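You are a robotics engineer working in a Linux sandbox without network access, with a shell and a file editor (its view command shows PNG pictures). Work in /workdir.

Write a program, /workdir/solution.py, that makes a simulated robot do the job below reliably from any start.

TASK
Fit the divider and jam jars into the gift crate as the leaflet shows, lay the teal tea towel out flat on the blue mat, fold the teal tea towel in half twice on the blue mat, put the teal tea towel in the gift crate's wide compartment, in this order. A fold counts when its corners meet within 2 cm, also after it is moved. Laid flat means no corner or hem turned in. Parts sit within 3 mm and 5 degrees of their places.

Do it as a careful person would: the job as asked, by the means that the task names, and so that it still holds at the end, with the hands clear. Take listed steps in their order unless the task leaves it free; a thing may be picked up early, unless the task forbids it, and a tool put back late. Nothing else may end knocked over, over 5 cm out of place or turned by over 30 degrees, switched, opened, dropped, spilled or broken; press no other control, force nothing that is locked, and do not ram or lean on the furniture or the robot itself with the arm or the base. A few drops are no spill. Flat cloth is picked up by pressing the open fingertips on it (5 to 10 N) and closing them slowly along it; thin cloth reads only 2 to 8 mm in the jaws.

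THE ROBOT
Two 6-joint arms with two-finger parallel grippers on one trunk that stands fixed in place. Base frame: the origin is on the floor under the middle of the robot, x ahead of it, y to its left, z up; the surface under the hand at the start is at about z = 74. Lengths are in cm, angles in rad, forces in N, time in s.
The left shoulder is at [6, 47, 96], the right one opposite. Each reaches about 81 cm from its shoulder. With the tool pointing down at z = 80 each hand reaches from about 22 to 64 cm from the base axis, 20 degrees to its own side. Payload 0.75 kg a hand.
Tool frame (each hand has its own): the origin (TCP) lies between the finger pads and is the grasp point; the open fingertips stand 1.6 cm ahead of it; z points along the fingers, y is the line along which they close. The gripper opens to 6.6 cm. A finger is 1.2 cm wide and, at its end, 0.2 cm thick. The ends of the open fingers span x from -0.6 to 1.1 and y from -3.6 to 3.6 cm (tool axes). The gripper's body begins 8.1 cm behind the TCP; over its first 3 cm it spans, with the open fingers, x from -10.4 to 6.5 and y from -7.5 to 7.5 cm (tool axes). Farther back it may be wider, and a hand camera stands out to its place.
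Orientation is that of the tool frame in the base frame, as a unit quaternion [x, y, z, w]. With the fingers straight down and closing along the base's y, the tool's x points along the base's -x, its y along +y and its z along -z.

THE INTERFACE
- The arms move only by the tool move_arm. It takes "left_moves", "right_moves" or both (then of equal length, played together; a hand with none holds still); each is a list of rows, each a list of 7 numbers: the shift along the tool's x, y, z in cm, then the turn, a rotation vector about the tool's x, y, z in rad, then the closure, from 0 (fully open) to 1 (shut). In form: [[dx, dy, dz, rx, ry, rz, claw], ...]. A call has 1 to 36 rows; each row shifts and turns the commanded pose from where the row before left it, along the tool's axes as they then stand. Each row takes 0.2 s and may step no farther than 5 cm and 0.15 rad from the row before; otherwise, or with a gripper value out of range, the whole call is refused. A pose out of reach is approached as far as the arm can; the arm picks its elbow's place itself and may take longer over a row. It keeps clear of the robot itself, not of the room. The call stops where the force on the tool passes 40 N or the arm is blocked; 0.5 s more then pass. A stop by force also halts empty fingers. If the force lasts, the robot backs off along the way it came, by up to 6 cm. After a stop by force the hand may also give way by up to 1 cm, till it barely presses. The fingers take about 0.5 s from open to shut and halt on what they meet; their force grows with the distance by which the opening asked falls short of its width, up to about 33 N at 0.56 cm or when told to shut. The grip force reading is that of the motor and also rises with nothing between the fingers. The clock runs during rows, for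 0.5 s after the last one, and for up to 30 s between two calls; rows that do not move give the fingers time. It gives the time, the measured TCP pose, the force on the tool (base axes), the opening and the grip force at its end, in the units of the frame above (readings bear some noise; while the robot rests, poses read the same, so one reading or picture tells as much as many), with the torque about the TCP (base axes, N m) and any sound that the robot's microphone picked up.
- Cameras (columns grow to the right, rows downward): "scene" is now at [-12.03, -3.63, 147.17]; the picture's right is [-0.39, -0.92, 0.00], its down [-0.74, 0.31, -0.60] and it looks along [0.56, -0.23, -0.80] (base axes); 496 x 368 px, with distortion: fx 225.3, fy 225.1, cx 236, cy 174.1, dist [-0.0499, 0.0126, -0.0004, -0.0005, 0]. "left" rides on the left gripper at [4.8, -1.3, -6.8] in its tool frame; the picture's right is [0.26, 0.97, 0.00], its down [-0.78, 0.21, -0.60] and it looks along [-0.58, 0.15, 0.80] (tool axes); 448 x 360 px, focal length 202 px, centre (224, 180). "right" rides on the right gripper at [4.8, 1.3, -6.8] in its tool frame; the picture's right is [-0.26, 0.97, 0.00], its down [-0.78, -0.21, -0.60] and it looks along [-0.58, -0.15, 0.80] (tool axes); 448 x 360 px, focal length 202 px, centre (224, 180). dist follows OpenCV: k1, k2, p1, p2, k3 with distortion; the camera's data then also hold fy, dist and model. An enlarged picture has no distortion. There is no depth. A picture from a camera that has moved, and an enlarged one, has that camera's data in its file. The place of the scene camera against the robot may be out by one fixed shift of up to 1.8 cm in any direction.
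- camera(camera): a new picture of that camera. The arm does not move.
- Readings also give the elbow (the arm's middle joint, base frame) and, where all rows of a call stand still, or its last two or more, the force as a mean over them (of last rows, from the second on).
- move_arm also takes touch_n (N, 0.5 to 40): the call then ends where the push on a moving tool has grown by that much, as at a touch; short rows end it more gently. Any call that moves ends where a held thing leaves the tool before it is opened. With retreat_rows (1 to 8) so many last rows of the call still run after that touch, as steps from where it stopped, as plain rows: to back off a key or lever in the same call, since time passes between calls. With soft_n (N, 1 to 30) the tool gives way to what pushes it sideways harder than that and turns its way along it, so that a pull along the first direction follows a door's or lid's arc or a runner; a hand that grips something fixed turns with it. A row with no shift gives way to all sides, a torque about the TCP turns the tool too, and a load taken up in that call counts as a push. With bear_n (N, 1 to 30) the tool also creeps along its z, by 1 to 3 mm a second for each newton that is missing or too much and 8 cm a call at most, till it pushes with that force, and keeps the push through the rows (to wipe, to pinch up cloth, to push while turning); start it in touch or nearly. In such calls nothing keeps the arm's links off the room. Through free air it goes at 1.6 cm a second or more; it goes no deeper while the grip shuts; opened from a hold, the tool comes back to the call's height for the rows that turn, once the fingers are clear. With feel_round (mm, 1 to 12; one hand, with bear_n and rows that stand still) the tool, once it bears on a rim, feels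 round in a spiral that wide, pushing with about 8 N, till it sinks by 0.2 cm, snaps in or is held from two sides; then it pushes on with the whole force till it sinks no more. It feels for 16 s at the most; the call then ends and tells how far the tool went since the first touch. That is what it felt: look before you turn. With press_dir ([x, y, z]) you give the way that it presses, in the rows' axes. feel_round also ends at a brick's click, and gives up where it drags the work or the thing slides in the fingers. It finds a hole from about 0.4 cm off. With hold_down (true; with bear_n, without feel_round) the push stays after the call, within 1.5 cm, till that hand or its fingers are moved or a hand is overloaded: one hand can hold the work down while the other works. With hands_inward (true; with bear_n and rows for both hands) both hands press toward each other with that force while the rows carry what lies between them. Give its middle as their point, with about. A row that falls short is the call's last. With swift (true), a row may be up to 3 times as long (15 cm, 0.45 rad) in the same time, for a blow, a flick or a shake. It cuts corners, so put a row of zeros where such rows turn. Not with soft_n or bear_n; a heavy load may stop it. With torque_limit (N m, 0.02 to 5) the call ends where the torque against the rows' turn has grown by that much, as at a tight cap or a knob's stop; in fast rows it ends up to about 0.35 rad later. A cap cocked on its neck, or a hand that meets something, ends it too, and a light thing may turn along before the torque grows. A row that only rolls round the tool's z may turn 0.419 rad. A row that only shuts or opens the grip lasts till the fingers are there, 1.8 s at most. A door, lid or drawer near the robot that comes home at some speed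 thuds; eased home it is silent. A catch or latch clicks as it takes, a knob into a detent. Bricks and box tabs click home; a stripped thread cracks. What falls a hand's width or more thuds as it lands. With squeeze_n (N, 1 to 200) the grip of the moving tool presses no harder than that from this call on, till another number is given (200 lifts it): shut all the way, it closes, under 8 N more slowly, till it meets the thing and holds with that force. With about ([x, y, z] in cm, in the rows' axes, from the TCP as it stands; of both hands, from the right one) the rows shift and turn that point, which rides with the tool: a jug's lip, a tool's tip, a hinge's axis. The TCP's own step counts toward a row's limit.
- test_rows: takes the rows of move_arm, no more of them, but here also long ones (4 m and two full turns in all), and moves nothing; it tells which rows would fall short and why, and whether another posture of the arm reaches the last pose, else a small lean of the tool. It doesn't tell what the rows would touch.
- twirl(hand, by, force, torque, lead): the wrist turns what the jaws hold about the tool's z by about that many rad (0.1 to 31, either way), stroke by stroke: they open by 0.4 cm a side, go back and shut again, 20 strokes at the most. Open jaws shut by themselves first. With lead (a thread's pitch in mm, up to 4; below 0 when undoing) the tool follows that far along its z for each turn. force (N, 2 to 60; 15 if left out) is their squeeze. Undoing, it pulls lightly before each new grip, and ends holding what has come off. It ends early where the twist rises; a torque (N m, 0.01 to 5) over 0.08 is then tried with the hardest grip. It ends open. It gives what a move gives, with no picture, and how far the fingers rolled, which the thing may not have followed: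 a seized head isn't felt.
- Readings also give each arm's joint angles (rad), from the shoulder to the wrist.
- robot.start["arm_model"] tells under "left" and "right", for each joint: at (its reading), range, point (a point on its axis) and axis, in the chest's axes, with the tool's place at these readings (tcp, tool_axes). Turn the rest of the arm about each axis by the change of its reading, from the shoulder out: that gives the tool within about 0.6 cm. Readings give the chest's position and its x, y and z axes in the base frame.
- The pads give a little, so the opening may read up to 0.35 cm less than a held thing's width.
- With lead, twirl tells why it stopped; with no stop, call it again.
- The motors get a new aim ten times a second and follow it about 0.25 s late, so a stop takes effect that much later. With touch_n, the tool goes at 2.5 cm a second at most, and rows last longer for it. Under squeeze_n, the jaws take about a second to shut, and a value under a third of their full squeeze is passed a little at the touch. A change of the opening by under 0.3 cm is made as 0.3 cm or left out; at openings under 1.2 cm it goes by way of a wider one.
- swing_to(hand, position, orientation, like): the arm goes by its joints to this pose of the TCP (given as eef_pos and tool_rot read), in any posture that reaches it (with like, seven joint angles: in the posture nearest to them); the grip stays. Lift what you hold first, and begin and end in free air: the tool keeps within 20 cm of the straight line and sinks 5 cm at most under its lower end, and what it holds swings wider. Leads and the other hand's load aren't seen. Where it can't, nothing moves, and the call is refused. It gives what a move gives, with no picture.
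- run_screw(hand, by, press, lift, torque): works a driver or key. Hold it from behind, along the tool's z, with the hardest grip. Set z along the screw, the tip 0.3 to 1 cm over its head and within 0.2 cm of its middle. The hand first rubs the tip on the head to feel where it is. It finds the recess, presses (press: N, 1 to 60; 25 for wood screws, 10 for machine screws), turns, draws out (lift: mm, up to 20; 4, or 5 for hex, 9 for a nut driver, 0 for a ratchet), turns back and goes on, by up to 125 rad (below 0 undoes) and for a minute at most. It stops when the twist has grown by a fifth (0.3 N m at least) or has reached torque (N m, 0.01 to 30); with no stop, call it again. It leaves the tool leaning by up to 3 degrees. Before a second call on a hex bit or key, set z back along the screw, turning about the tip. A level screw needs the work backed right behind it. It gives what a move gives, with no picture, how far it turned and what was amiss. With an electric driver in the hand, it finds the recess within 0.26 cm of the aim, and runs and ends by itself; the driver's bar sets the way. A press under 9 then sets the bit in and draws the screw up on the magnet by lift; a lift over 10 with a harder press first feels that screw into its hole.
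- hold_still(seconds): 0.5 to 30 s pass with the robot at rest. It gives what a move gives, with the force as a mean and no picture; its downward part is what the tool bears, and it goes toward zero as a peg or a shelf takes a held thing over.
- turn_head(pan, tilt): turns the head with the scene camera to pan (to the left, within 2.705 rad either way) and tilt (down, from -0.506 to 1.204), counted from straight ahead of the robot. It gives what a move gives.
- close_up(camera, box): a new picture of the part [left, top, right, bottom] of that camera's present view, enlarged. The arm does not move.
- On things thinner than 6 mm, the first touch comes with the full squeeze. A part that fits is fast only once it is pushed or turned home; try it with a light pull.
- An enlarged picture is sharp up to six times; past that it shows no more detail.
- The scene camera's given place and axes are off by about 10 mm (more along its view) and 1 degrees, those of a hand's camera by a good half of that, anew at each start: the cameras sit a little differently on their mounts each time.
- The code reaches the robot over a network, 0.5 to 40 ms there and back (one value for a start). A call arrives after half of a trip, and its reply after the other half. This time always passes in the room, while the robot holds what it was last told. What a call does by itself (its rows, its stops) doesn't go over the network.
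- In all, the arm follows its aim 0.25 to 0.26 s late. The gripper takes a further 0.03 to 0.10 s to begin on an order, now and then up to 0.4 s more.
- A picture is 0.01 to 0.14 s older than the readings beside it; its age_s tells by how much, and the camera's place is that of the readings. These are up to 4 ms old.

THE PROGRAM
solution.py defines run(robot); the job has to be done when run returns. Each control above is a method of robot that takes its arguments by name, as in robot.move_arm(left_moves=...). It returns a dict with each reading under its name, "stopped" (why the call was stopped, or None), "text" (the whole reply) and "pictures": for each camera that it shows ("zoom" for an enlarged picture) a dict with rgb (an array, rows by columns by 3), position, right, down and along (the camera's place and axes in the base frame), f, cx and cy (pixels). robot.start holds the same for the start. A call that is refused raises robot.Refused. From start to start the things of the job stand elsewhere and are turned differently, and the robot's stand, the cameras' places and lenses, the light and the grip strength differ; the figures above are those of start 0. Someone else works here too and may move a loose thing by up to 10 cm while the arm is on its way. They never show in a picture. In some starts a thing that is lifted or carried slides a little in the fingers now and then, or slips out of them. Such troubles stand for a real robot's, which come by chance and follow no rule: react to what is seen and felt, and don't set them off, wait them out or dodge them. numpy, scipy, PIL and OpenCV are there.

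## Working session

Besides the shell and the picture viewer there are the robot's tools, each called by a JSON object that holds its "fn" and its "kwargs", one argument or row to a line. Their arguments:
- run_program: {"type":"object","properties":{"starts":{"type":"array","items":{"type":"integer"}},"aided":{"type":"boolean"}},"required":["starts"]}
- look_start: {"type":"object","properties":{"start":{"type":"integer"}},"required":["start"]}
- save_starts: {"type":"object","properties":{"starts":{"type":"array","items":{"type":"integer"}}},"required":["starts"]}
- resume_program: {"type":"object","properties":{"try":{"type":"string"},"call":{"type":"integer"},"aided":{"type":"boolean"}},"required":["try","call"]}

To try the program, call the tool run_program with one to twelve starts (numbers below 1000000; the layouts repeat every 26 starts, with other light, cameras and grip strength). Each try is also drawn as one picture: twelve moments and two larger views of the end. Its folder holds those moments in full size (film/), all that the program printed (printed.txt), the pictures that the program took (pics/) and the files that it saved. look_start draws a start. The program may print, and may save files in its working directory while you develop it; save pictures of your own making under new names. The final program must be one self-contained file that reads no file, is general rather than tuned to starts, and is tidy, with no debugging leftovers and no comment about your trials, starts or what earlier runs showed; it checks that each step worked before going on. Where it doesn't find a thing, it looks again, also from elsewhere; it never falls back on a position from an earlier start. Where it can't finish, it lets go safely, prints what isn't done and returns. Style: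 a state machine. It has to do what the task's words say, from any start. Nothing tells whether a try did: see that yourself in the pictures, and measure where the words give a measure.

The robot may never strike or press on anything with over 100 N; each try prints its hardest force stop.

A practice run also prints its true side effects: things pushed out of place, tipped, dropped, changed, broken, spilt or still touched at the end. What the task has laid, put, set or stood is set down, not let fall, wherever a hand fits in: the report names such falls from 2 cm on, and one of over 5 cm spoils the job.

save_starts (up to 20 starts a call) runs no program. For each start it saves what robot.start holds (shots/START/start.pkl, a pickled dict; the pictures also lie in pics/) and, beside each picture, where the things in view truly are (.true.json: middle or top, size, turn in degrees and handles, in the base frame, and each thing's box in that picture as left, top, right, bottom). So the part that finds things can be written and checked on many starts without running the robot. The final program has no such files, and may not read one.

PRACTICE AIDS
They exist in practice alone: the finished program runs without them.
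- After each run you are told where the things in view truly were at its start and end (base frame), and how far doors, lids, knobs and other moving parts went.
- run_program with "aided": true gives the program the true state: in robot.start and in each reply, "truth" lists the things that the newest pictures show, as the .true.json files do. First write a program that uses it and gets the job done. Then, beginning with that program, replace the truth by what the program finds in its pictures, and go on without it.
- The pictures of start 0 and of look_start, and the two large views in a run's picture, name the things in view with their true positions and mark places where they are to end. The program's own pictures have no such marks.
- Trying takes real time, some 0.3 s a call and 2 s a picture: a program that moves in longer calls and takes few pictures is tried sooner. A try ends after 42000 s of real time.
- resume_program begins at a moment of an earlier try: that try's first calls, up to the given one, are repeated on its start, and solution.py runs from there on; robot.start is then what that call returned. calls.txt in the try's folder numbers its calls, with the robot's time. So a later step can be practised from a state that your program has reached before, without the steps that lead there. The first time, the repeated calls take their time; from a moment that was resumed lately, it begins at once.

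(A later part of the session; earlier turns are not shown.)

View /workdir/tmp/m.png

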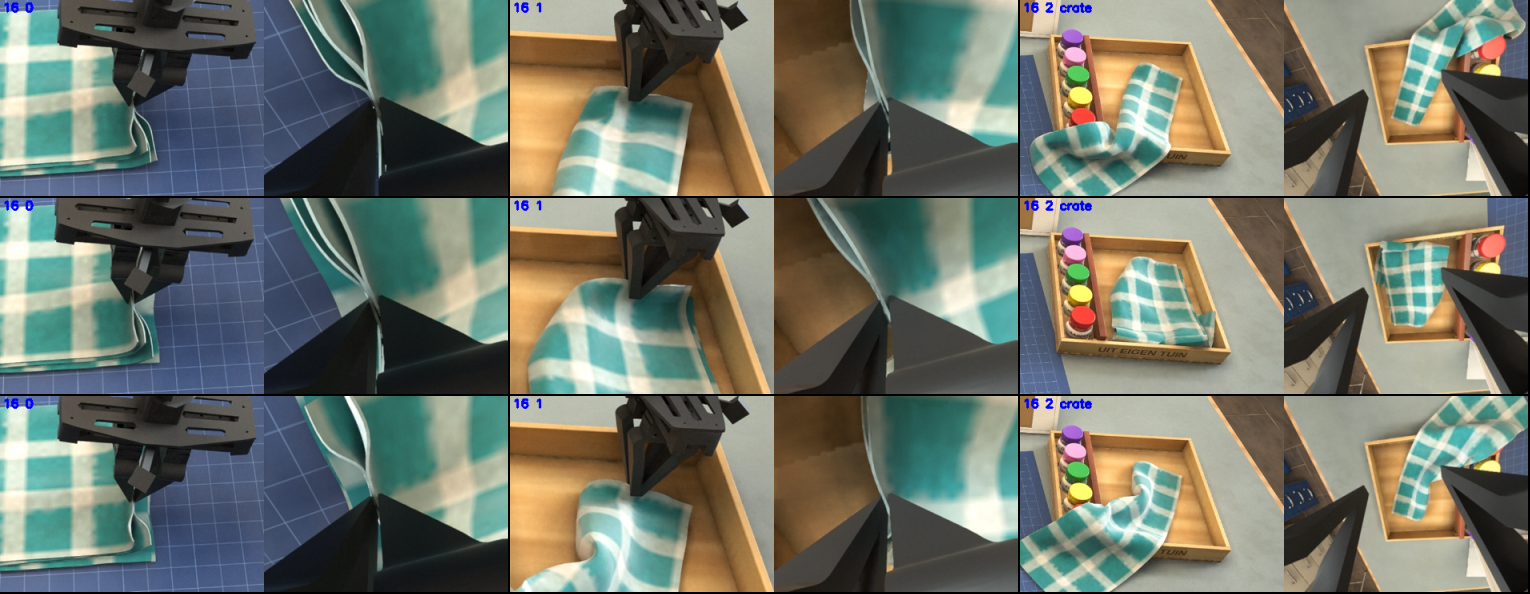

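```bash
cd /workdir && wc -l src/*.py dev/*.py | tail -100 && cat src/10_core.py
```

```text
   322 src/10_core.py
   160 src/20_vision.py
    92 src/30_rig.py
   243 src/40_crate_vision.py
   240 src/50_packer.py
   135 src/60_towel_vision.py
   368 src/70_folder.py
    86 src/90_main.py
    23 dev/ba1.py
    60 dev/ba2.py
     9 dev/calls.py
   271 dev/cl.py
   240 dev/cl_old.py
    58 dev/cl_old2.py
   306 dev/core_old.py
    11 dev/cv.py
    19 dev/e1.py
    24 dev/e10.py
    12 dev/e11.py
    11 dev/e12.py
    15 dev/e13.py
    16 dev/e14.py
    11 dev/e15.py
    12 dev/e16.py
    15 dev/e17.py
    19 dev/e18.py
    12 dev/e19.py
    32 dev/e2.py
    15 dev/e20.py
    16 dev/e21.py
    15 dev/e22.py
    10 dev/e23.py
    14 dev/e24.py
    10 dev/e25.py
    14 dev/e26.py
     7 dev/e27.py
     7 dev/e28.py
     4 dev/e29.py
    24 dev/e3.py
    15 dev/e30.py
    17 dev/e31.py
     2 dev/e32.py
     2 dev/e33.py
     9 dev/e34.py
     9 dev/e35.py
     2 dev/e36.py
     2 dev/e37.py
     2 dev/e38.py
     7 dev/e39.py
    24 dev/e4.py
     2 dev/e40.py
     2 dev/e41.py
     2 dev/e42.py
     9 dev/e43.py
    19 dev/e44.py
    29 dev/e45.py
    14 dev/e46.py
    22 dev/e47.py
    16 dev/e48.py
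    11 dev/e49.py
     9 dev/e5.py
    13 dev/e50.py
    19 dev/e51.py
    17 dev/e52.py
    26 dev/e53.py
    13 dev/e54.py
    21 dev/e55.py
    13 dev/e56.py
    12 dev/e57.py
    17 dev/e58.py
     7 dev/e59.py
    17 dev/e6.py
    23 dev/e60.py
     3 dev/e61.py
    20 dev/e7.py
    10 dev/e8.py
    11 dev/e9.py
     8 dev/ed.py
    39 dev/exlib.py
    17 dev/fr.py
     2 dev/full.py
    42 dev/g1.py
    46 dev/g2.py
    23 dev/g3.py
    10 dev/hv.py
    32 dev/kin0.py
     9 dev/lay.py
    24 dev/logwrap.py
     7 dev/m.py
     9 dev/m2.py
     2 dev/res.py
    14 dev/rib.py
    48 dev/rp.py
    12 dev/showlog.py
    13 dev/tv.py
    72 dev/tw.py
    22 dev/util.py
  3877 total
import itertools
import re

import cv2
import numpy as np
from scipy import ndimage
from scipy.optimize import least_squares, linear_sum_assignment
from scipy.spatial.transform import Rotation

TABLE_Z = 74.0
UP = np.array([0.0, 0.0, 1.0])


class Retry(Exception):
    """A step did not work; the state machine decides what to try next."""


# ---------------------------------------------------------------- geometry

def unit(v):
    v = np.asarray(v, float)
    return v / (np.linalg.norm(v, axis=-1, keepdims=True) + 1e-12)


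def dist(a, b):
    return float(np.linalg.norm(np.subtract(a, b)))


def wrap(angle):
    return (angle + np.pi) % (2 * np.pi) - np.pi


def heading(v):
    return float(np.arctan2(v[1], v[0]))


def along(angle):
    return np.array([np.cos(angle), np.sin(angle)])


def across(v):
    return np.array([-v[1], v[0]])


def at(xy, z):
    xy = np.asarray(xy, float)[..., :2]
    return np.concatenate([xy, np.broadcast_to(z, xy.shape[:-1])[..., None]], axis=-1)


def turn(rotvec):
    return Rotation.from_rotvec(rotvec).as_matrix()


def rotvec_of(matrix):
    return Rotation.from_matrix(matrix).as_rotvec()


def rot_y(angle):
    c, s = np.cos(angle), np.sin(angle)
    return np.array([[c, 0, s], [0, 1, 0], [-s, 0, c]])


def rot_z(angle):
    c, s = np.cos(angle), np.sin(angle)
    return np.array([[c, -s, 0], [s, c, 0], [0, 0, 1]])


def pointing_down(yaw, lean=(0.0, 0.0)):
    """Tool axes with the hand camera facing `yaw`; the fingertips lean toward the vector `lean` by its length."""
    return turn([lean[1], -lean[0], 0.0]) @ rot_z(yaw) @ np.diag([-1.0, 1.0, -1.0])


class Pose:
    """A rigid frame: origin p and axes R (columns)."""

    def __init__(self, p=(0.0, 0.0, 0.0), R=np.eye(3)):
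        self.p, self.R = np.array(p, float), np.array(R, float)

    def __matmul__(self, other):
        return Pose(self.p + self.R @ other.p, self.R @ other.R)

    def __call__(self, points):
        return np.asarray(points, float) @ self.R.T + self.p

    def inv(self):
        return Pose(-self.R.T @ self.p, self.R.T)

    def shifted(self, by):
        return Pose(self.p + by, self.R)

    def raised(self, height):
        return self.shifted(height * UP)

    def nudged(self, x):
        """This frame turned by x[:3] and shifted by x[3:], both in its own axes."""
        return self @ Pose(x[3:], turn(x[:3]))

    def offset_from(self, other):
        d = other.inv() @ self
        return np.r_[rotvec_of(d.R), d.p]

    @property
    def yaw(self):
        return heading(self.R[:, 0])


# ---------------------------------------------------------------- arms

UPPER_ARM = np.array([5.955, 0.0, 30.0])
FOREARM, HAND_LENGTH = 30.0, 19.97
FINGERTIP = 1.5
FULL_OPENING = 6.6
JOINT_LOW = np.array([-2.9, -1.7, 0.50, -2.0, 0.15, -3.0])
JOINT_HIGH = np.array([2.9, 1.18, 3.0, 2.0, 2.14, 3.0])
JOINT_FRICTION = np.array([0.0025, 0.019, 0.007, 0.0025, 0.004, 0.0035])
JOINT_SAG = np.array([0.0, -0.025, -0.005, 0.0, 0.0, 0.0])
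MAX_LEAN = 0.7
MAX_ROWS = 36


class Arm:
    """Kinematics and state of one arm. Its joints trail the command by sag and friction, which it learns and leads."""

    def __init__(self, side, start):
        self.side = side
        model = start["arm_model"][side]
        self.shoulder = np.add(start["chest position"], model["point"][1])
        mirror = np.sign(model["axis"][0][2])
        self.signs = np.array([mirror, 1, 1, mirror, 1, mirror])
        self.claw = 0.0
        self.offsets, self.base, self.mount = np.zeros(6), np.zeros(3), None
        self.read(start)
        self.goal = self.command = self.reading
        self.way, self.lag = np.zeros(6), np.c_[JOINT_SAG, JOINT_FRICTION]
        self.doubt = np.array([np.diag([0.01, 0.3 * f]) ** 2 for f in JOINT_FRICTION])

    def forward(self, q):
        upper = rot_z(q[0]) @ rot_y(q[1])
        fore = upper @ rot_y(q[2])
        R = fore @ rot_z(q[3]) @ rot_y(q[4]) @ rot_z(q[5])
        return Pose(self.shoulder + self.base + upper @ UPPER_ARM + FOREARM * fore[:, 2] + HAND_LENGTH * R[:, 2], R)

    def inverse(self, pose):
        w = pose.p - HAND_LENGTH * pose.R[:, 2] - self.shoulder - self.base
        upper, crank = np.linalg.norm(UPPER_ARM), np.arctan2(UPPER_ARM[0], UPPER_ARM[2])
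        bend = np.arccos(np.clip((w @ w - upper ** 2 - FOREARM ** 2) / (2 * upper * FOREARM), -1, 1))
        lift = np.arctan2(np.hypot(w[0], w[1]), w[2]) - np.arctan2(FOREARM * np.sin(bend),
                                                                   upper + FOREARM * np.cos(bend))
        q = [heading(w), lift - crank, bend + crank]
        m = (rot_z(q[0]) @ rot_y(q[1] + q[2])).T @ pose.R
        return np.array(q + [np.arctan2(m[1, 2], m[0, 2]), np.arccos(np.clip(m[2, 2], -1, 1)),
                             np.arctan2(m[2, 1], -m[2, 0])])

    def margin(self, pose):
        """How far (rad) the nearest joint stays from its end at this pose; below zero it is out of reach."""
        q = self.inverse(pose) - self.offsets
        return float(np.minimum(q - JOINT_LOW, JOINT_HIGH - q).min())

    def true_pose(self, q, reading):
        """Where the tool is at these motor readings, once the joints' offsets are allowed for."""
        return self.forward(q + self.offsets).shifted(reading.p - self.forward(q).p + self.base)

    def read(self, reply):
        self.q = np.delete(reply[self.side + "_joint angles"], 2) * self.signs
        self.reading = Pose(reply[self.side + "_eef_pos"], self.forward(self.q).R)
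        self.pose = self.true_pose(self.q, self.reading)
        self.width = reply[self.side + "_width"]
        self.force = np.array(reply[self.side + "_ft_force"])

    @property
    def tip(self):
        return self.pose([0.0, 0.0, FINGERTIP])

    @property
    def yaw(self):
        return heading(-self.pose.R[:, 0])

    def reach(self, tip, yaw, lean=(0.0, 0.0), level=False, margin=0.03):
        """The pose with the fingertips at `tip`, leaning outward as far as the reach needs (None if it is too far).

        With `level` it leans only about the closing line, so that both fingertips stay at one height."""
        way = unit(np.subtract(tip, self.shoulder)[:2])
        if level:
            way = along(yaw) * np.sign(along(yaw) @ way)
        for more in np.arange(0.0, MAX_LEAN, 0.02):
            R = pointing_down(yaw, more * way + lean)
            pose = Pose(tip - FINGERTIP * R[:, 2], R)
            if self.margin(pose) > margin and self.inverse(pose)[2] > np.interp(more, [0, 0.35, 0.6], [1.1, 1.0, 0.6]):
                return pose
        return None

    def loads(self):
        """The factors on each joint's sag and friction at the goal; the shoulder's grow with the reach."""
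        factors = np.c_[np.ones(6), self.way]
        extension = dist(self.goal([0, 0, -12])[:2], self.shoulder[:2]) / 50
        factors[1] *= [extension, 0.3 + 0.7 * extension]
        return factors

    def learn_lag(self):
        """After a move through free air: a Kalman update of each joint's sag and friction from what it fell short by."""
        h = self.loads()
        ph = np.einsum("jab,jb->ja", self.doubt, h)
        gain = ph / (np.sum(ph * h, axis=1) + 0.002 ** 2)[:, None]
        self.lag = self.lag + gain * (self.inverse(self.goal) - self.inverse(self.pose))[:, None]
        self.doubt = self.doubt - gain[:, :, None] * ph[:, None]

    def line(self, a, b, count):
        """Poses on the straight line from a to b, turning the way the joints would."""
        qa, qb = self.inverse(a), self.inverse(b)
        return [Pose(a.p + t * (b.p - a.p), self.forward(qa + t * (qb - qa)).R)
                for t in np.arange(1, count + 1) / count]

    def steps(self, a, b, step):
        spin = np.abs(self.inverse(b) - self.inverse(a))
        angle = max(np.linalg.norm(rotvec_of(a.R.T @ b.R)), spin[5] - spin[0])
        return max(1, int(np.ceil(max(dist(a.p, b.p) / step, angle / min(0.11, 0.06 * step)))))

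    def commands(self, poses):
        """The commands under which the tool passes through these poses."""
        commands, q = [], self.inverse(self.pose)
        self.doubt = self.doubt + np.diag([0.0015 + 0.0002 * dist(self.pose.p, poses[-1].p), 0.0]) ** 2
        for self.goal in poses:
            need = self.inverse(self.goal) - q
            self.way = np.where(np.abs(need) > 0.001, np.sign(need), self.way)
            q = q + need
            commands.append(self.forward(q - self.offsets + np.sum(self.lag * self.loads(), axis=1)).shifted(-self.base))
        return commands

    def rows(self, commands, claws):
        """Gives (row, command after it) for each row that it takes to pass through these commands."""
        rows, here = [], self.command
        for there, claw in zip(commands, claws):
            x = there.offset_from(here)
            parts = int(max(np.linalg.norm(x[:3]) / 0.149, np.linalg.norm(x[3:]) / 4.95)) + 1
            for k in range(parts):
                row = [*turn(-x[:3] * k / parts) @ x[3:] / parts, *x[:3] / parts, claw]
                rows.append(([float(v) for v in row], here.nudged(x * (k + 1) / parts)))
            here = there
        return rows


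def claw_for(opening):
    return float(np.clip(1 - opening / FULL_OPENING, 0, 1))


class Body:
    """The robot's two arms and head."""

    def __init__(self, robot):
        self.robot = robot
        self.left, self.right = Arm("left", robot.start), Arm("right", robot.start)
        self.arms = (self.left, self.right)
        self.reply = robot.start

    def note(self, reply):
        self.reply = reply
        for arm in self.arms:
            arm.read(reply)
        return reply

    def send(self, rows, **options):
        """Plays {arm: rows}; gives the reason if that was stopped."""
        count = max(len(r) for r in rows.values())
        rows = {arm: r + [([0.0] * 6 + r[-1][0][6:], r[-1][1])] * (count - len(r)) for arm, r in rows.items()}
        done = 0
        while done < count:
            part = {arm: r[done:done + MAX_ROWS] for arm, r in rows.items()}
            stopped = self.note(self.robot.move_arm(**{arm.side + "_moves": [row for row, _ in r]
                                                       for arm, r in part.items()}, **options))["stopped"]
            row = re.search(r"row (\d+)", stopped or "")
            played = int(row.group(1)) if row else min(MAX_ROWS, count - done)
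            for arm, r in part.items():
                before = r[played - 2][1] if played > 1 else arm.command
                arm.claw, arm.command = r[played - 1][0][6], r[played - 1][1]
                if stopped:
                    way = unit(arm.command.p - before.p)
                    arm.command = arm.command.shifted(way * (way @ (arm.reading.p - arm.command.p)))
            if stopped:
                dbg('STOP', stopped[:110], [arm.width for arm in rows])  # DBG
            if stopped and "left the tool" not in stopped:
                return stopped
            done += played
        return None

    def move(self, routes, step=3.5, opening=None, free=True, **options):
        """Takes each arm of {arm: [poses]} through its poses on straight lines, all in step."""
        paths = {arm: [] for arm in routes}
        last = {arm: arm.pose for arm in routes}
        for goals in zip(*routes.values()):
            count = max(arm.steps(last[arm], goal, step) for arm, goal in zip(routes, goals))
            for arm, goal in zip(routes, goals):
                paths[arm] += arm.line(last[arm], goal, count)
                last[arm] = goal
        stopped = self.send({arm: arm.rows(arm.commands(path),
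                                           itertools.repeat(arm.claw if opening is None else claw_for(opening)))
                             for arm, path in paths.items()}, **options)
        if free and not stopped:
            for arm in routes:
                arm.learn_lag()
        return stopped

    def go(self, arm, *poses, **options):
        return self.move({arm: poses}, **options)

    def grip(self, arms, opening, count=1, wait=0, **options):
        """Brings the fingers to this opening over `count` rows."""
        claws = {arm: [*np.linspace(arm.claw, claw_for(opening), count + 1)[1:], *[claw_for(opening)] * wait]
                 for arm in arms}
        return self.send({arm: arm.rows([arm.command] * len(c), c) for arm, c in claws.items()}, **options)

    def press(self, arm, force, shifts, openings):
        """Bears down with this force while the tool passes through the shifts and the fingers through the openings."""
        start = arm.command
        rows = arm.rows([start.shifted(shift) for shift in shifts], [claw_for(w) for w in openings])
        return self.send({arm: rows}, bear_n=force, press_dir=(start.R.T @ -UP).tolist())

    def jump(self, arm, goal):
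        """Commands a nearby pose outright, so that the command is known again after a press or a stop."""
        arm.command = arm.commands([goal])[0]
        self.note(self.robot.swing_to(hand=arm.side, position=arm.command.p.tolist(),
                                      orientation=Rotation.from_matrix(arm.command.R).as_quat().tolist()))
        arm.learn_lag()
```

```bash
cd /workdir && cat src/20_vision.py src/30_rig.py
```

```text
# ---------------------------------------------------------------- pictures

class View:
    """A picture without distortion and the pose of the camera that took it (axes: right, down, along)."""

    def __init__(self, picture, pose=None):
        self.rgb = picture["rgb"].astype(np.float32)
        self.f, self.centre = picture["f"], np.array([picture["cx"], picture["cy"]], float)
        axes = np.array([picture["right"], picture["down"], picture["along"]], float).T
        self.given = Pose(picture["position"], Rotation.from_matrix(axes).as_matrix())
        self.pose = pose or self.given
        self.clear = np.ones(self.rgb.shape[:2], np.float32)

    def project(self, points, pose=None):
        p = (pose or self.pose).inv()(points)
        return self.centre + self.f * p[..., :2] / np.maximum(p[..., 2:], 0.1)

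    def rays(self, pixels):
        """Directions in the camera's own axes."""
        p = (np.asarray(pixels, float) - self.centre) / self.f
        return np.concatenate([p, np.ones_like(p[..., :1])], axis=-1)

    def onto(self, pixels, z=TABLE_Z, pose=None):
        """Where these pixels lie on the level plane at height z."""
        pose = pose or self.pose
        d = self.rays(pixels) @ pose.R.T
        return pose.p[:2] + d[..., :2] * (z - pose.p[2]) / np.minimum(d[..., 2:], -0.02)

    def sample(self, image, pixels):
        pixels = np.asarray(pixels, np.float32)
        flat = pixels.reshape(-1, pixels.shape[-2] if pixels.ndim > 2 else 1, 2)
        values = cv2.remap(image, flat[..., 0], flat[..., 1], cv2.INTER_LINEAR)
        return values.reshape(pixels.shape[:-1] + image.shape[2:])

    def hide(self, points):
        """Marks as hidden what the convex body with these corners covers."""
        depth = self.pose.inv()(points)[:, 2] - 0.5
        cuts = [a + (b - a) * da / (da - db) for a, da in zip(points, depth) for b, db in zip(points, depth) if da > 0 > db]
        if depth.max() > 0:
            corners = self.project(np.array([*points[depth > 0], *cuts]))
            cv2.fillConvexPoly(self.clear, cv2.convexHull(corners.astype(np.int32)), 0)

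    def sees(self, pixels):
        return self.sample(self.clear, pixels) > 0.99


def plan_points(centre, half, pitch):
    """The points of a raster that covers centre ± half; its first axis runs along x."""
    axes = [c + np.arange(-h, h + pitch / 2, pitch) for c, h in zip(centre, half)]
    return np.stack(np.meshgrid(*axes, indexing="ij"), axis=-1)


def disc(radius):
    return cv2.getStructuringElement(cv2.MORPH_ELLIPSE, (2 * int(radius) + 1,) * 2)


def opened(mask, radius):
    return cv2.morphologyEx(mask.astype(np.uint8), cv2.MORPH_OPEN, disc(radius)) > 0


def closed(mask, radius):
    return cv2.morphologyEx(mask.astype(np.uint8), cv2.MORPH_CLOSE, disc(radius)) > 0


# ---------------------------------------------------------------- the mat, whose grid calibrates cameras and arms

MAT_HALF = np.array([21.0, 26.0])
GRID = 2.0


def is_blue(rgb):
    r, g, b = np.moveaxis(cv2.GaussianBlur(rgb, (0, 0), 1.5), -1, 0)
    return (b - g > 0.13 * b) & (b > 60) & (g > 0.98 * r)


def is_pale(rgb):
    return (np.ptp(rgb, axis=-1) < 0.25 * rgb.max(axis=-1)) & (rgb[..., 1] > 90)


def find_mat(view):
    """The mat's middle: the place where its outline holds the most blue and the least bare table."""
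    pitch = 0.5
    points = plan_points((45.0, 0.0), MAT_HALF + 25, pitch)
    top = view.sample(view.rgb, view.project(at(points, TABLE_Z)))
    blue = is_blue(top)
    votes = blue.astype(np.float32) - opened(is_pale(top) & ~blue, 1.5 / pitch)
    score = cv2.boxFilter(votes, -1, tuple((2 * MAT_HALF[::-1] / pitch + 1).astype(int)),
                          borderType=cv2.BORDER_CONSTANT)
    return points[np.unravel_index(score.argmax(), score.shape)] if score.max() > 0.15 else None


def mat_cell(views, mat):
    """The shift by whole grid cells that puts the mat's outline where these views show it."""
    normals = np.repeat([[1, 0], [-1, 0], [0, 1], [0, -1]], 50, axis=0)
    outline = mat + MAT_HALF * (normals + np.abs(normals[:, ::-1]) * np.tile(np.linspace(-1, 1, 50), 4)[:, None])
    shifts = plan_points((0, 0), (4 * GRID,) * 2, GRID).reshape(-1, 2)
    score = np.zeros(len(shifts))
    for view in views:
        blue, pale = (mask.astype(np.float32) for mask in (is_blue(view.rgb), is_pale(view.rgb)))
        inner, outer = (view.project(at(outline + shifts[:, None] + d * normals, TABLE_Z)) for d in (-0.8, 0.8))
        score += np.sum(view.sample(blue, inner) * view.sample(pale, outer) - view.sample(blue, outer), axis=1)
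    return shifts[score.argmax()]


def grid_points(view, mat):
    """Pixels on the mat's lines, the axis (0 or 1) that each one fixes, and a pixel's size along that axis."""
    blue = ndimage.binary_erosion(closed(is_blue(view.rgb), 3), iterations=3)
    grey = view.rgb[..., 0] + view.rgb[..., 1]
    xx, xy, yy = (ndimage.gaussian_filter(grey, 1.1, order=o) for o in ((0, 2), (1, 1), (2, 0)))
    ridge = np.maximum(np.hypot((xx - yy) / 2, xy) - (xx + yy) / 2, 0) * blue
    line = blue & (ridge > np.percentile(ridge[blue], 85)) if blue.any() else blue
    angle = np.arctan2(*(cv2.GaussianBlur(t * ridge, (0, 0), 1.5)[line] for t in (-2 * xy, yy - xx))) / 2
    pixels, normal = np.argwhere(line)[:, ::-1].astype(float), along(angle).T
    points = view.onto(pixels)
    way = np.abs(unit(view.onto(pixels + across(normal.T).T) - points))
    axis = way.argmin(axis=1)
    size = np.abs(view.onto(pixels + normal) - points)[np.arange(len(axis)), axis]
    keep = (way.max(axis=1) > 0.92) & (size < 0.33) & np.all(np.abs(points - mat) < MAT_HALF + 1, axis=1)
    return pixels[keep][::2], axis[keep][::2], size[keep][::2]


def fit_grid(view, mat):
    """The camera's pose from the mat's lines, taken in the grid cell nearest to view.pose; None if they don't show."""
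    pixels, axis, size = grid_points(view, mat)
    if len(pixels) < 300:
        return None

    def off_line(pose, use):
        value = view.onto(pixels[use], pose=pose)[np.arange(use.sum()), axis[use]] - (mat + MAT_HALF)[axis[use]]
        return (value + GRID / 2) % GRID - GRID / 2

    points = view.onto(pixels)
    radius = max((np.linalg.norm(points - seed, axis=1) for seed in points[::20]), key=lambda r: (r < 4).sum())
    phase = [np.angle(np.exp(2j * np.pi / GRID * off_line(view.pose, (radius < 4) & (axis == k))).sum())
             for k in (0, 1)]
    start, x = view.pose.shifted(at(phase, 0) * -GRID / (2 * np.pi)), np.zeros(6)
    for reach in (4, 6, 9, 13, 19, 28, 70):
        use = radius < reach
        fit = least_squares(lambda x: np.r_[off_line(start.nudged(x), use) / np.hypot(size[use], 0.03),
                                            x[:3] / 0.02, x[3:] / 0.5], x, loss="cauchy", f_scale=1.5, max_nfev=12)
        x = fit.x
    if np.mean(np.abs(fit.fun) < 1.2) < 0.7:
        return None
    pose = start.nudged(x)
    return pose.shifted(at(GRID * np.round((view.pose.p - pose.p) / GRID), 0))


def fit_arm(arm, given_mount, shots):
    """Sets the arm's joint offsets, base shift and camera mount from (joints, reading, camera pose) of some views."""
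    spread = np.repeat([0.006, 0.04, 2.0, 0.008, 0.5], 3)

    def misfit(x):
        arm.offsets, arm.base, arm.mount = x[:6], x[6:9], given_mount.nudged(x[9:])
        errors = [seen.offset_from(arm.true_pose(q, reading) @ arm.mount) for q, reading, seen in shots]
        return np.r_[(np.array(errors) / np.repeat([0.002, 0.05], 3)).ravel(), x / spread]

    spread[0], spread[8] = 0.025, 0.15
    return np.median(np.abs(misfit(least_squares(misfit, np.zeros(15), loss="soft_l1", x_scale=spread).x)))


# ---------------------------------------------------------------- the robot with its cameras

FINGER = np.array([[-0.7, 0.0, 1.7], [1.0, 0.0, 1.7], [-0.7, 0.4, 1.7], [1.6, 0.0, -3], [1.6, 4.0, -3],
                   [-1.5, 0.0, -5.5], [-1.5, 1.0, -8], [-1.5, 6, -8], [1.6, 0.0, -5.5], [1.6, 5, -5.5]])

TRUNK_FRONT, TRUNK_TOP = 18.3, 83.5


class Rig(Body):
    """The robot in a frame that is tied to the mat; the head stays still once the mat is found."""

    def __init__(self, robot):
        super().__init__(robot)
        self.mat = self.scene = None

    def park(self, *arms, opening=None):
        def route(arm):
            side = np.sign(arm.shoulder[1])
            return [arm.reach(at(arm.tip, max(arm.tip[2], TABLE_Z + 14)), arm.yaw) or arm.pose,
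                    arm.reach(np.array([30.0, 58.0 * side, TABLE_Z + 30]), 0.45 * side)]

        for step in (3.5, 2.0, 1.5):
            if not self.move({arm: route(arm) for arm in arms or self.arms}, step, opening):
                return

    def look(self, arm):
        view = View(self.robot.camera(camera=arm.side)["pictures"][arm.side], arm.mount and arm.pose @ arm.mount)
        for side in (-1, 1):
            view.hide(arm.pose((FINGER + [0, arm.width / 2, 0]) * [1, side, 1]))
        return view

    def survey(self, centre, half, z=(TABLE_Z, TABLE_Z)):
        """An enlarged scene picture of the box over centre ± half."""
        corners = np.array([at(np.add(centre, np.multiply(half, s)), h)
                            for s in ((-1, -1), (-1, 1), (1, 1), (1, -1)) for h in z])
        pixels = self.scene.project(corners)
        middle, size = (pixels.max(axis=0) + pixels.min(axis=0)) / 2, np.array(self.scene.rgb.shape[1::-1])
        half_box = size * min(0.5, (np.ptp(pixels, axis=0) / size).max() / 2)
        middle = np.clip(middle, half_box, size - half_box)
        box = [int(v) for v in (*middle - half_box, *middle + half_box)]
        view = View(self.robot.close_up(camera="scene", box=box)["pictures"]["zoom"], self.scene.pose)
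        view.hide(np.array([[x, y, TRUNK_TOP] for x in (0, TRUNK_FRONT) for y in (-65, 65)]))
        return view

    def aim_head(self, pan):
        """Turns the head to the table, finds the mat and calibrates the scene camera on it."""
        self.note(self.robot.turn_head(pan=pan, tilt=0.9))
        self.scene = View(self.robot.camera(camera="scene")["pictures"]["scene"])
        mat = find_mat(self.scene)
        view = None if mat is None else self.survey(mat, MAT_HALF + 3)
        pose = view and fit_grid(view, mat)
        if pose is None:
            raise Retry("the mat is not in view")
        view.pose = pose
        self.mat = mat + mat_cell([view], mat)
        self.scene.pose = pose

    def calibrate(self, arm):
        """Finds the arm's joint offsets and its camera's mount from views of the mat in several postures."""
        side = np.sign(arm.shoulder[1])
        spots = [(-20, 4, 28, 0.8, 0.0), (-8, 2, 20, 0.0, 0.0), (-2, 0, 14, 0.7, 0.0), (4, 0, 10, 1.5, 0.15),
                 (-10, -6, 13, 2.6, 0.0), (6, 2, 12, 0.6, -0.2), (-10, -4, 9, -0.3, 0.2), (-6, -4, 14, -1.1, 0.0),
                 (-2, 0, 10, -1.9, -0.15)]
        shots, views = [], []
        for x, y, height, roll, lean in spots:
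            xy = self.mat + [x, y - (10 if side < 0 else 0)]
            way = unit(xy - arm.shoulder[:2])
            xy = arm.shoulder[:2] + way * min(dist(xy, arm.shoulder[:2]), 63.0)
            self.go(arm, arm.reach(at(xy, TABLE_Z + height), heading(way) + side * roll, lean * across(way)),
                    opening=FULL_OPENING)
            view = self.look(arm)
            view.pose = fit_grid(view, self.mat)
            if view.pose:
                views.append(view)
                shots.append((arm.q, arm.reading, view.pose))
                misfit = fit_arm(arm, arm.reading.inv() @ view.given, shots)
                self.note(self.reply)
        if len(shots) < 4 or misfit > 1.5:
            raise Retry(f"the {arm.side} hand could not be calibrated")
        arm.base = arm.base + at(-mat_cell(views, self.mat), 0)
        self.note(self.reply)
        dbg('cal', len(shots), round(misfit, 2))  # DBG

    def recentre(self):
        """Moves the frame from the mat's roughly known place to where the arms' own readings put it."""
        shift = at(np.mean([arm.base for arm in self.arms], axis=0), 0)
        self.mat, self.scene.pose = self.mat - shift[:2], self.scene.pose.shifted(-shift)
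        for arm in self.arms:
            arm.base, arm.goal = arm.base - shift, arm.goal.shifted(-shift)
        self.note(self.reply)
```

```bash
cd /workdir && cat src/60_towel_vision.py src/90_main.py
```

```text
# ---------------------------------------------------------------- the towel as seen from above

TOWEL = np.array([45.0, 33.0])
CLOTH_Z = TABLE_Z + 0.1
CHECK, STRIPE = 5.85, 2.0
FIRST_STRIPE = {True: 5.6, False: 4.05}
QUADRANTS = np.array([[1, 1], [-1, 1], [-1, -1], [1, -1]])


def is_teal(rgb):
    r, g, b = np.moveaxis(rgb, -1, 0)
    return (g - r > 0.3 * g) & (np.abs(g - b) < 0.45 * (g - r)) & (g > 40)


class Corner:
    """A point of the outline that looks like a corner of the towel. `sides` lead away from it, backward and forward
    along the outline; `hems` tells for each whether it is white, as two of the towel's four edges are."""

    def __init__(self, index, p, sides, score, hems):
        self.index, self.p, self.sides, self.score, self.hems = index, p, sides, score, hems
        self.inward = unit(sides.sum(axis=0))


class Cloth:
    """The towel's mask and outline (anticlockwise, a point every STEP cm) on the level plane at height z."""
    PITCH, STEP = 0.15, 0.25

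    def __init__(self, view, mat, centre, half, z=CLOTH_Z):
        self.points = plan_points(centre, half, self.PITCH)
        pixels = view.project(at(self.points, z))
        self.seen = view.sees(pixels)
        self.top = top = view.sample(cv2.GaussianBlur(view.rgb, (0, 0), 0.7), pixels)
        teal = opened(is_teal(top) & self.seen, 2)
        if not teal.any():
            raise Retry("the towel is not in view")
        beyond = np.max(np.abs(view.onto(pixels) - mat) - MAT_HALF, axis=-1)
        on_mat, on_table = (beyond < -0.3) & self.seen, (beyond > 0.3) & self.seen
        near = ndimage.distance_transform_edt(~teal) * self.PITCH < np.where(on_mat, 2.8, 1.7)
        near &= ~has_colour(top, *WOOD[:2], 0.35)
        bare = (on_table & ~near & is_pale(top)).astype(np.float32)
        table, weight = (cv2.blur(image, (80, 80)) for image in (top[..., 1] * bare, bare))
        mask = closed(teal | near & (top[..., 1] * weight > 1.14 * table), 1.5 / self.PITCH)
        if np.any(on_mat & ~near):
            blueness = (top[..., 2] - top[..., 1]) / (top[..., 2] + top[..., 1] + 1)
            limit = (np.median(blueness[on_mat & ~near]) + np.median(blueness[mask])) / 2
            mask = np.where(on_mat, near & (blueness < limit), mask & (blueness < limit))
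        mask = closed(mask, 2) | closed(mask, 2.5 / self.PITCH) & on_table
        labels, count = ndimage.label(opened(ndimage.binary_fill_holes(mask), 2))
        self.mask = labels == np.argmax(np.bincount(labels[teal], minlength=count + 2)[1:]) + 1
        self.area = self.mask.sum() * self.PITCH ** 2
        if self.area < 10:
            raise Retry("the towel is not in view")
        self.tealness = (top[..., 1] - top[..., 0]) / (top[..., 1] + 1)
        self.outline = self.trace()

    def trace(self):
        contour = max(cv2.findContours(self.mask.astype(np.uint8), cv2.RETR_EXTERNAL, cv2.CHAIN_APPROX_NONE)[0], key=len)
        line = ndimage.gaussian_filter1d(self.points[contour[:, 0, 1], contour[:, 0, 0]], 1.0, axis=0, mode="wrap")
        if cv2.contourArea(line.astype(np.float32), oriented=True) < 0:
            line = line[::-1]
        run = np.cumsum(np.linalg.norm(line - np.roll(line, 1, axis=0), axis=1))
        return np.array([np.interp(np.arange(0, run[-1], self.STEP), run, v, period=run[-1]) for v in line.T]).T

    def sample(self, image, xy):
        cells = np.moveaxis((np.asarray(xy) - self.points[0, 0]) / self.PITCH, -1, 0)
        return ndimage.map_coordinates(image.astype(np.float32), cells, order=1)

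    def reach_along(self, starts, way):
        """How far the cloth's edge lies beyond these points."""
        steps = np.arange(-6, 10, 0.1)
        inside = self.sample(self.mask, starts[:, None] + steps[:, None] * way) > 0.5
        return float(np.median(np.where(inside, steps, steps[0]).max(axis=1)))

    def corners(self):
        """The outline's sharp points, those whose checks run as at a corner of the towel first."""
        back, ahead = (unit(np.roll(self.outline, k * int(2.5 / self.STEP), axis=0) - self.outline) for k in (1, -1))
        bend = wrap(np.arctan2(*ahead.T[::-1]) - np.arctan2(*-back.T[::-1]))
        peaks = np.flatnonzero((bend > 0.7) & (bend == ndimage.maximum_filter1d(bend, int(4 / self.STEP), mode="wrap")))
        return sorted((self.corner_at(k) for k in peaks), key=lambda corner: -corner.score)

    def corner_at(self, index):
        p, n = self.outline[index], len(self.outline)
        sides = np.array([unit(self.outline[(index + k * int(3.5 / self.STEP)) % n]
                               - self.outline[(index + k * int(0.75 / self.STEP)) % n]) for k in (-1, 1)])
        grid = plan_points((3.4, 3.4), (3.2, 3.2), 0.2)
        best = (-1.0, None)
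        for turns in itertools.product((-0.2, 0, 0.2), repeat=2):
            axes = np.array([along(heading(side) + a) for side, a in zip(sides, turns)])
            patch = self.sample(np.clip(self.tealness, 0.15, 0.5), p + grid @ axes)
            for hems, *scales in itertools.product(itertools.product((True, False), repeat=2), *[(0.85, 1.0)] * 2):
                stripes = [np.abs(wrap((grid[..., k] / scales[k] - FIRST_STRIPE[hems[k]]) * 2 * np.pi / CHECK))
                           < np.pi * STRIPE / CHECK for k in (0, 1)]
                score = -np.corrcoef(patch.ravel(), (stripes[0] | stripes[1]).ravel())[0, 1]
                best = max(best, (score - 0.15 * np.abs(turns).sum() - 0.3 * (2 - sum(scales)), hems))
        return Corner(index, p, sides, *best)

    def rectangle(self, size=None):
        """The level pose (x along the longer side) and size of the rectangle that fits the outline best."""
        middle, sides, angle = cv2.minAreaRect(self.outline.astype(np.float32))
        yaw = np.radians(angle) + np.pi / 2 * (sides[1] > sides[0])

        def misfit(x):
            local = level_pose(x[:2], x[2]).inv()(at(self.outline, TABLE_Z))[:, :2]
            return np.max(np.abs(local) - (x[3:] if size is None else size) / 2, axis=1)

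        x = least_squares(misfit, np.r_[middle, yaw, max(sides), min(sides)], loss="cauchy", f_scale=0.3).x
        return level_pose(x[:2], x[2]), x[3:]

    def quad(self, way):
        """The outermost points [near, far] at the start and at the end of the cloth, which runs along `way`."""
        return np.array([[self.outline[np.argmax(self.outline @ (end * way + side * across(way)))]
                          for side in (-1, 1)] for end in (-1, 1)])

    def flaw(self, pose, size):
        """How far at the most the outline and this rectangle stray from each other."""
        local = pose.inv()(at(self.outline, TABLE_Z))[:, :2]
        corners = np.linalg.norm(local[:, None] - QUADRANTS * size / 2, axis=-1).min(axis=0)
        return max(np.abs(np.max(np.abs(local) - size / 2, axis=1)).max(), corners.max() - 0.3)

    def edges(self):
        """The lengths of its two ends and of its two sides, and how far it is from being a rectangle."""
        pose, size = self.rectangle()
        quad = self.quad(along(pose.yaw))
        return [dist(*end) for end in quad], [dist(*side) for side in quad.swapaxes(0, 1)], self.flaw(pose, size)

    def is_flat(self):
        ends, sides, flaw = self.edges()
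        return min(ends) > TOWEL[1] - 0.8 and min(sides) > TOWEL[0] - 1.8 and flaw < 1.6

    def is_folded(self, times):
        """Corners that miss each other make the folded towel longer or wider by half of their gap."""
        ends, sides, flaw = self.edges()
        return abs(max(ends) - TOWEL[1] / 2) < 1.2 and abs(max(sides) - TOWEL[0] / times) < 1.4 and flaw < 1.6


# ---------------------------------------------------------------- the job

class Job(Folder):
    """The state machine. Each state looks, acts and names the next state; after a Retry it is entered again."""

    def set_up(self):
        self.park(opening=FULL_OPENING)
        self.aim_head((-0.05, -0.15, 0.05)[self.visits["set_up"] - 1])
        for arm in self.arms:
            self.calibrate(arm)
            self.park(arm)
        self.recentre()
        return "leaflet"

    def leaflet(self):
        self.read_plan()
        return "place_divider"

    def place_divider(self):
        self.survey_crate()
        if self.divider is None:
            raise Retry("the divider is not in view")
        self.divider_fitted = abs(self.divider.p[0] - SLOT_X) < 0.4 and abs(self.divider.yaw) < 0.03
        if self.divider_fitted:
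            return "place_jars"
        self.fit_divider()
        return "place_divider"

    def place_jars(self):
        self.survey_crate()
        loose = self.loose_jars()
        for colour in loose:
            if colour not in self.lids:
                raise Retry(f"the {colour} jar is not in view")
            self.fit_jar(colour)
        return "place_jars" if loose else "spread"

    def spread(self):
        if self.survey_towel().is_flat():
            return "first_fold"
        self.spread_further()
        return "spread"

    def first_fold(self):
        self.fold_lengthwise()
        if not self.survey_towel().is_folded(1):
            return "spread"
        return "second_fold"

    def second_fold(self):
        self.fold_crosswise()
        self.survey_towel()
        return "put_away"

    def put_away(self):
        self.stow()
        self.park()
        dbg_crate(self)  # DBG
        return None

    def let_go_safely(self):
        if self.held:
            self.put_back()

    def work(self):
        self.visits, state = dict.fromkeys(LIMITS, 0), "set_up"
        state = getattr(self, 'first_state', state)  # DBG
        while state and self.visits[state] < LIMITS[state]:
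            self.visits[state] += 1
            dbg_state(self, state)  # DBG
            try:
                state = getattr(self, state)()
            except Retry as trouble:
                print(f"{state}: {trouble}")
                dbg('RETRY', state, trouble)  # DBG
                self.let_go_safely()


LIMITS = {"set_up": 3, "leaflet": 3, "place_divider": 8, "place_jars": 12, "spread": 6, "first_fold": 2, "second_fold": 1,
          "put_away": 1}


def run(robot):
    Job(robot).work()
```

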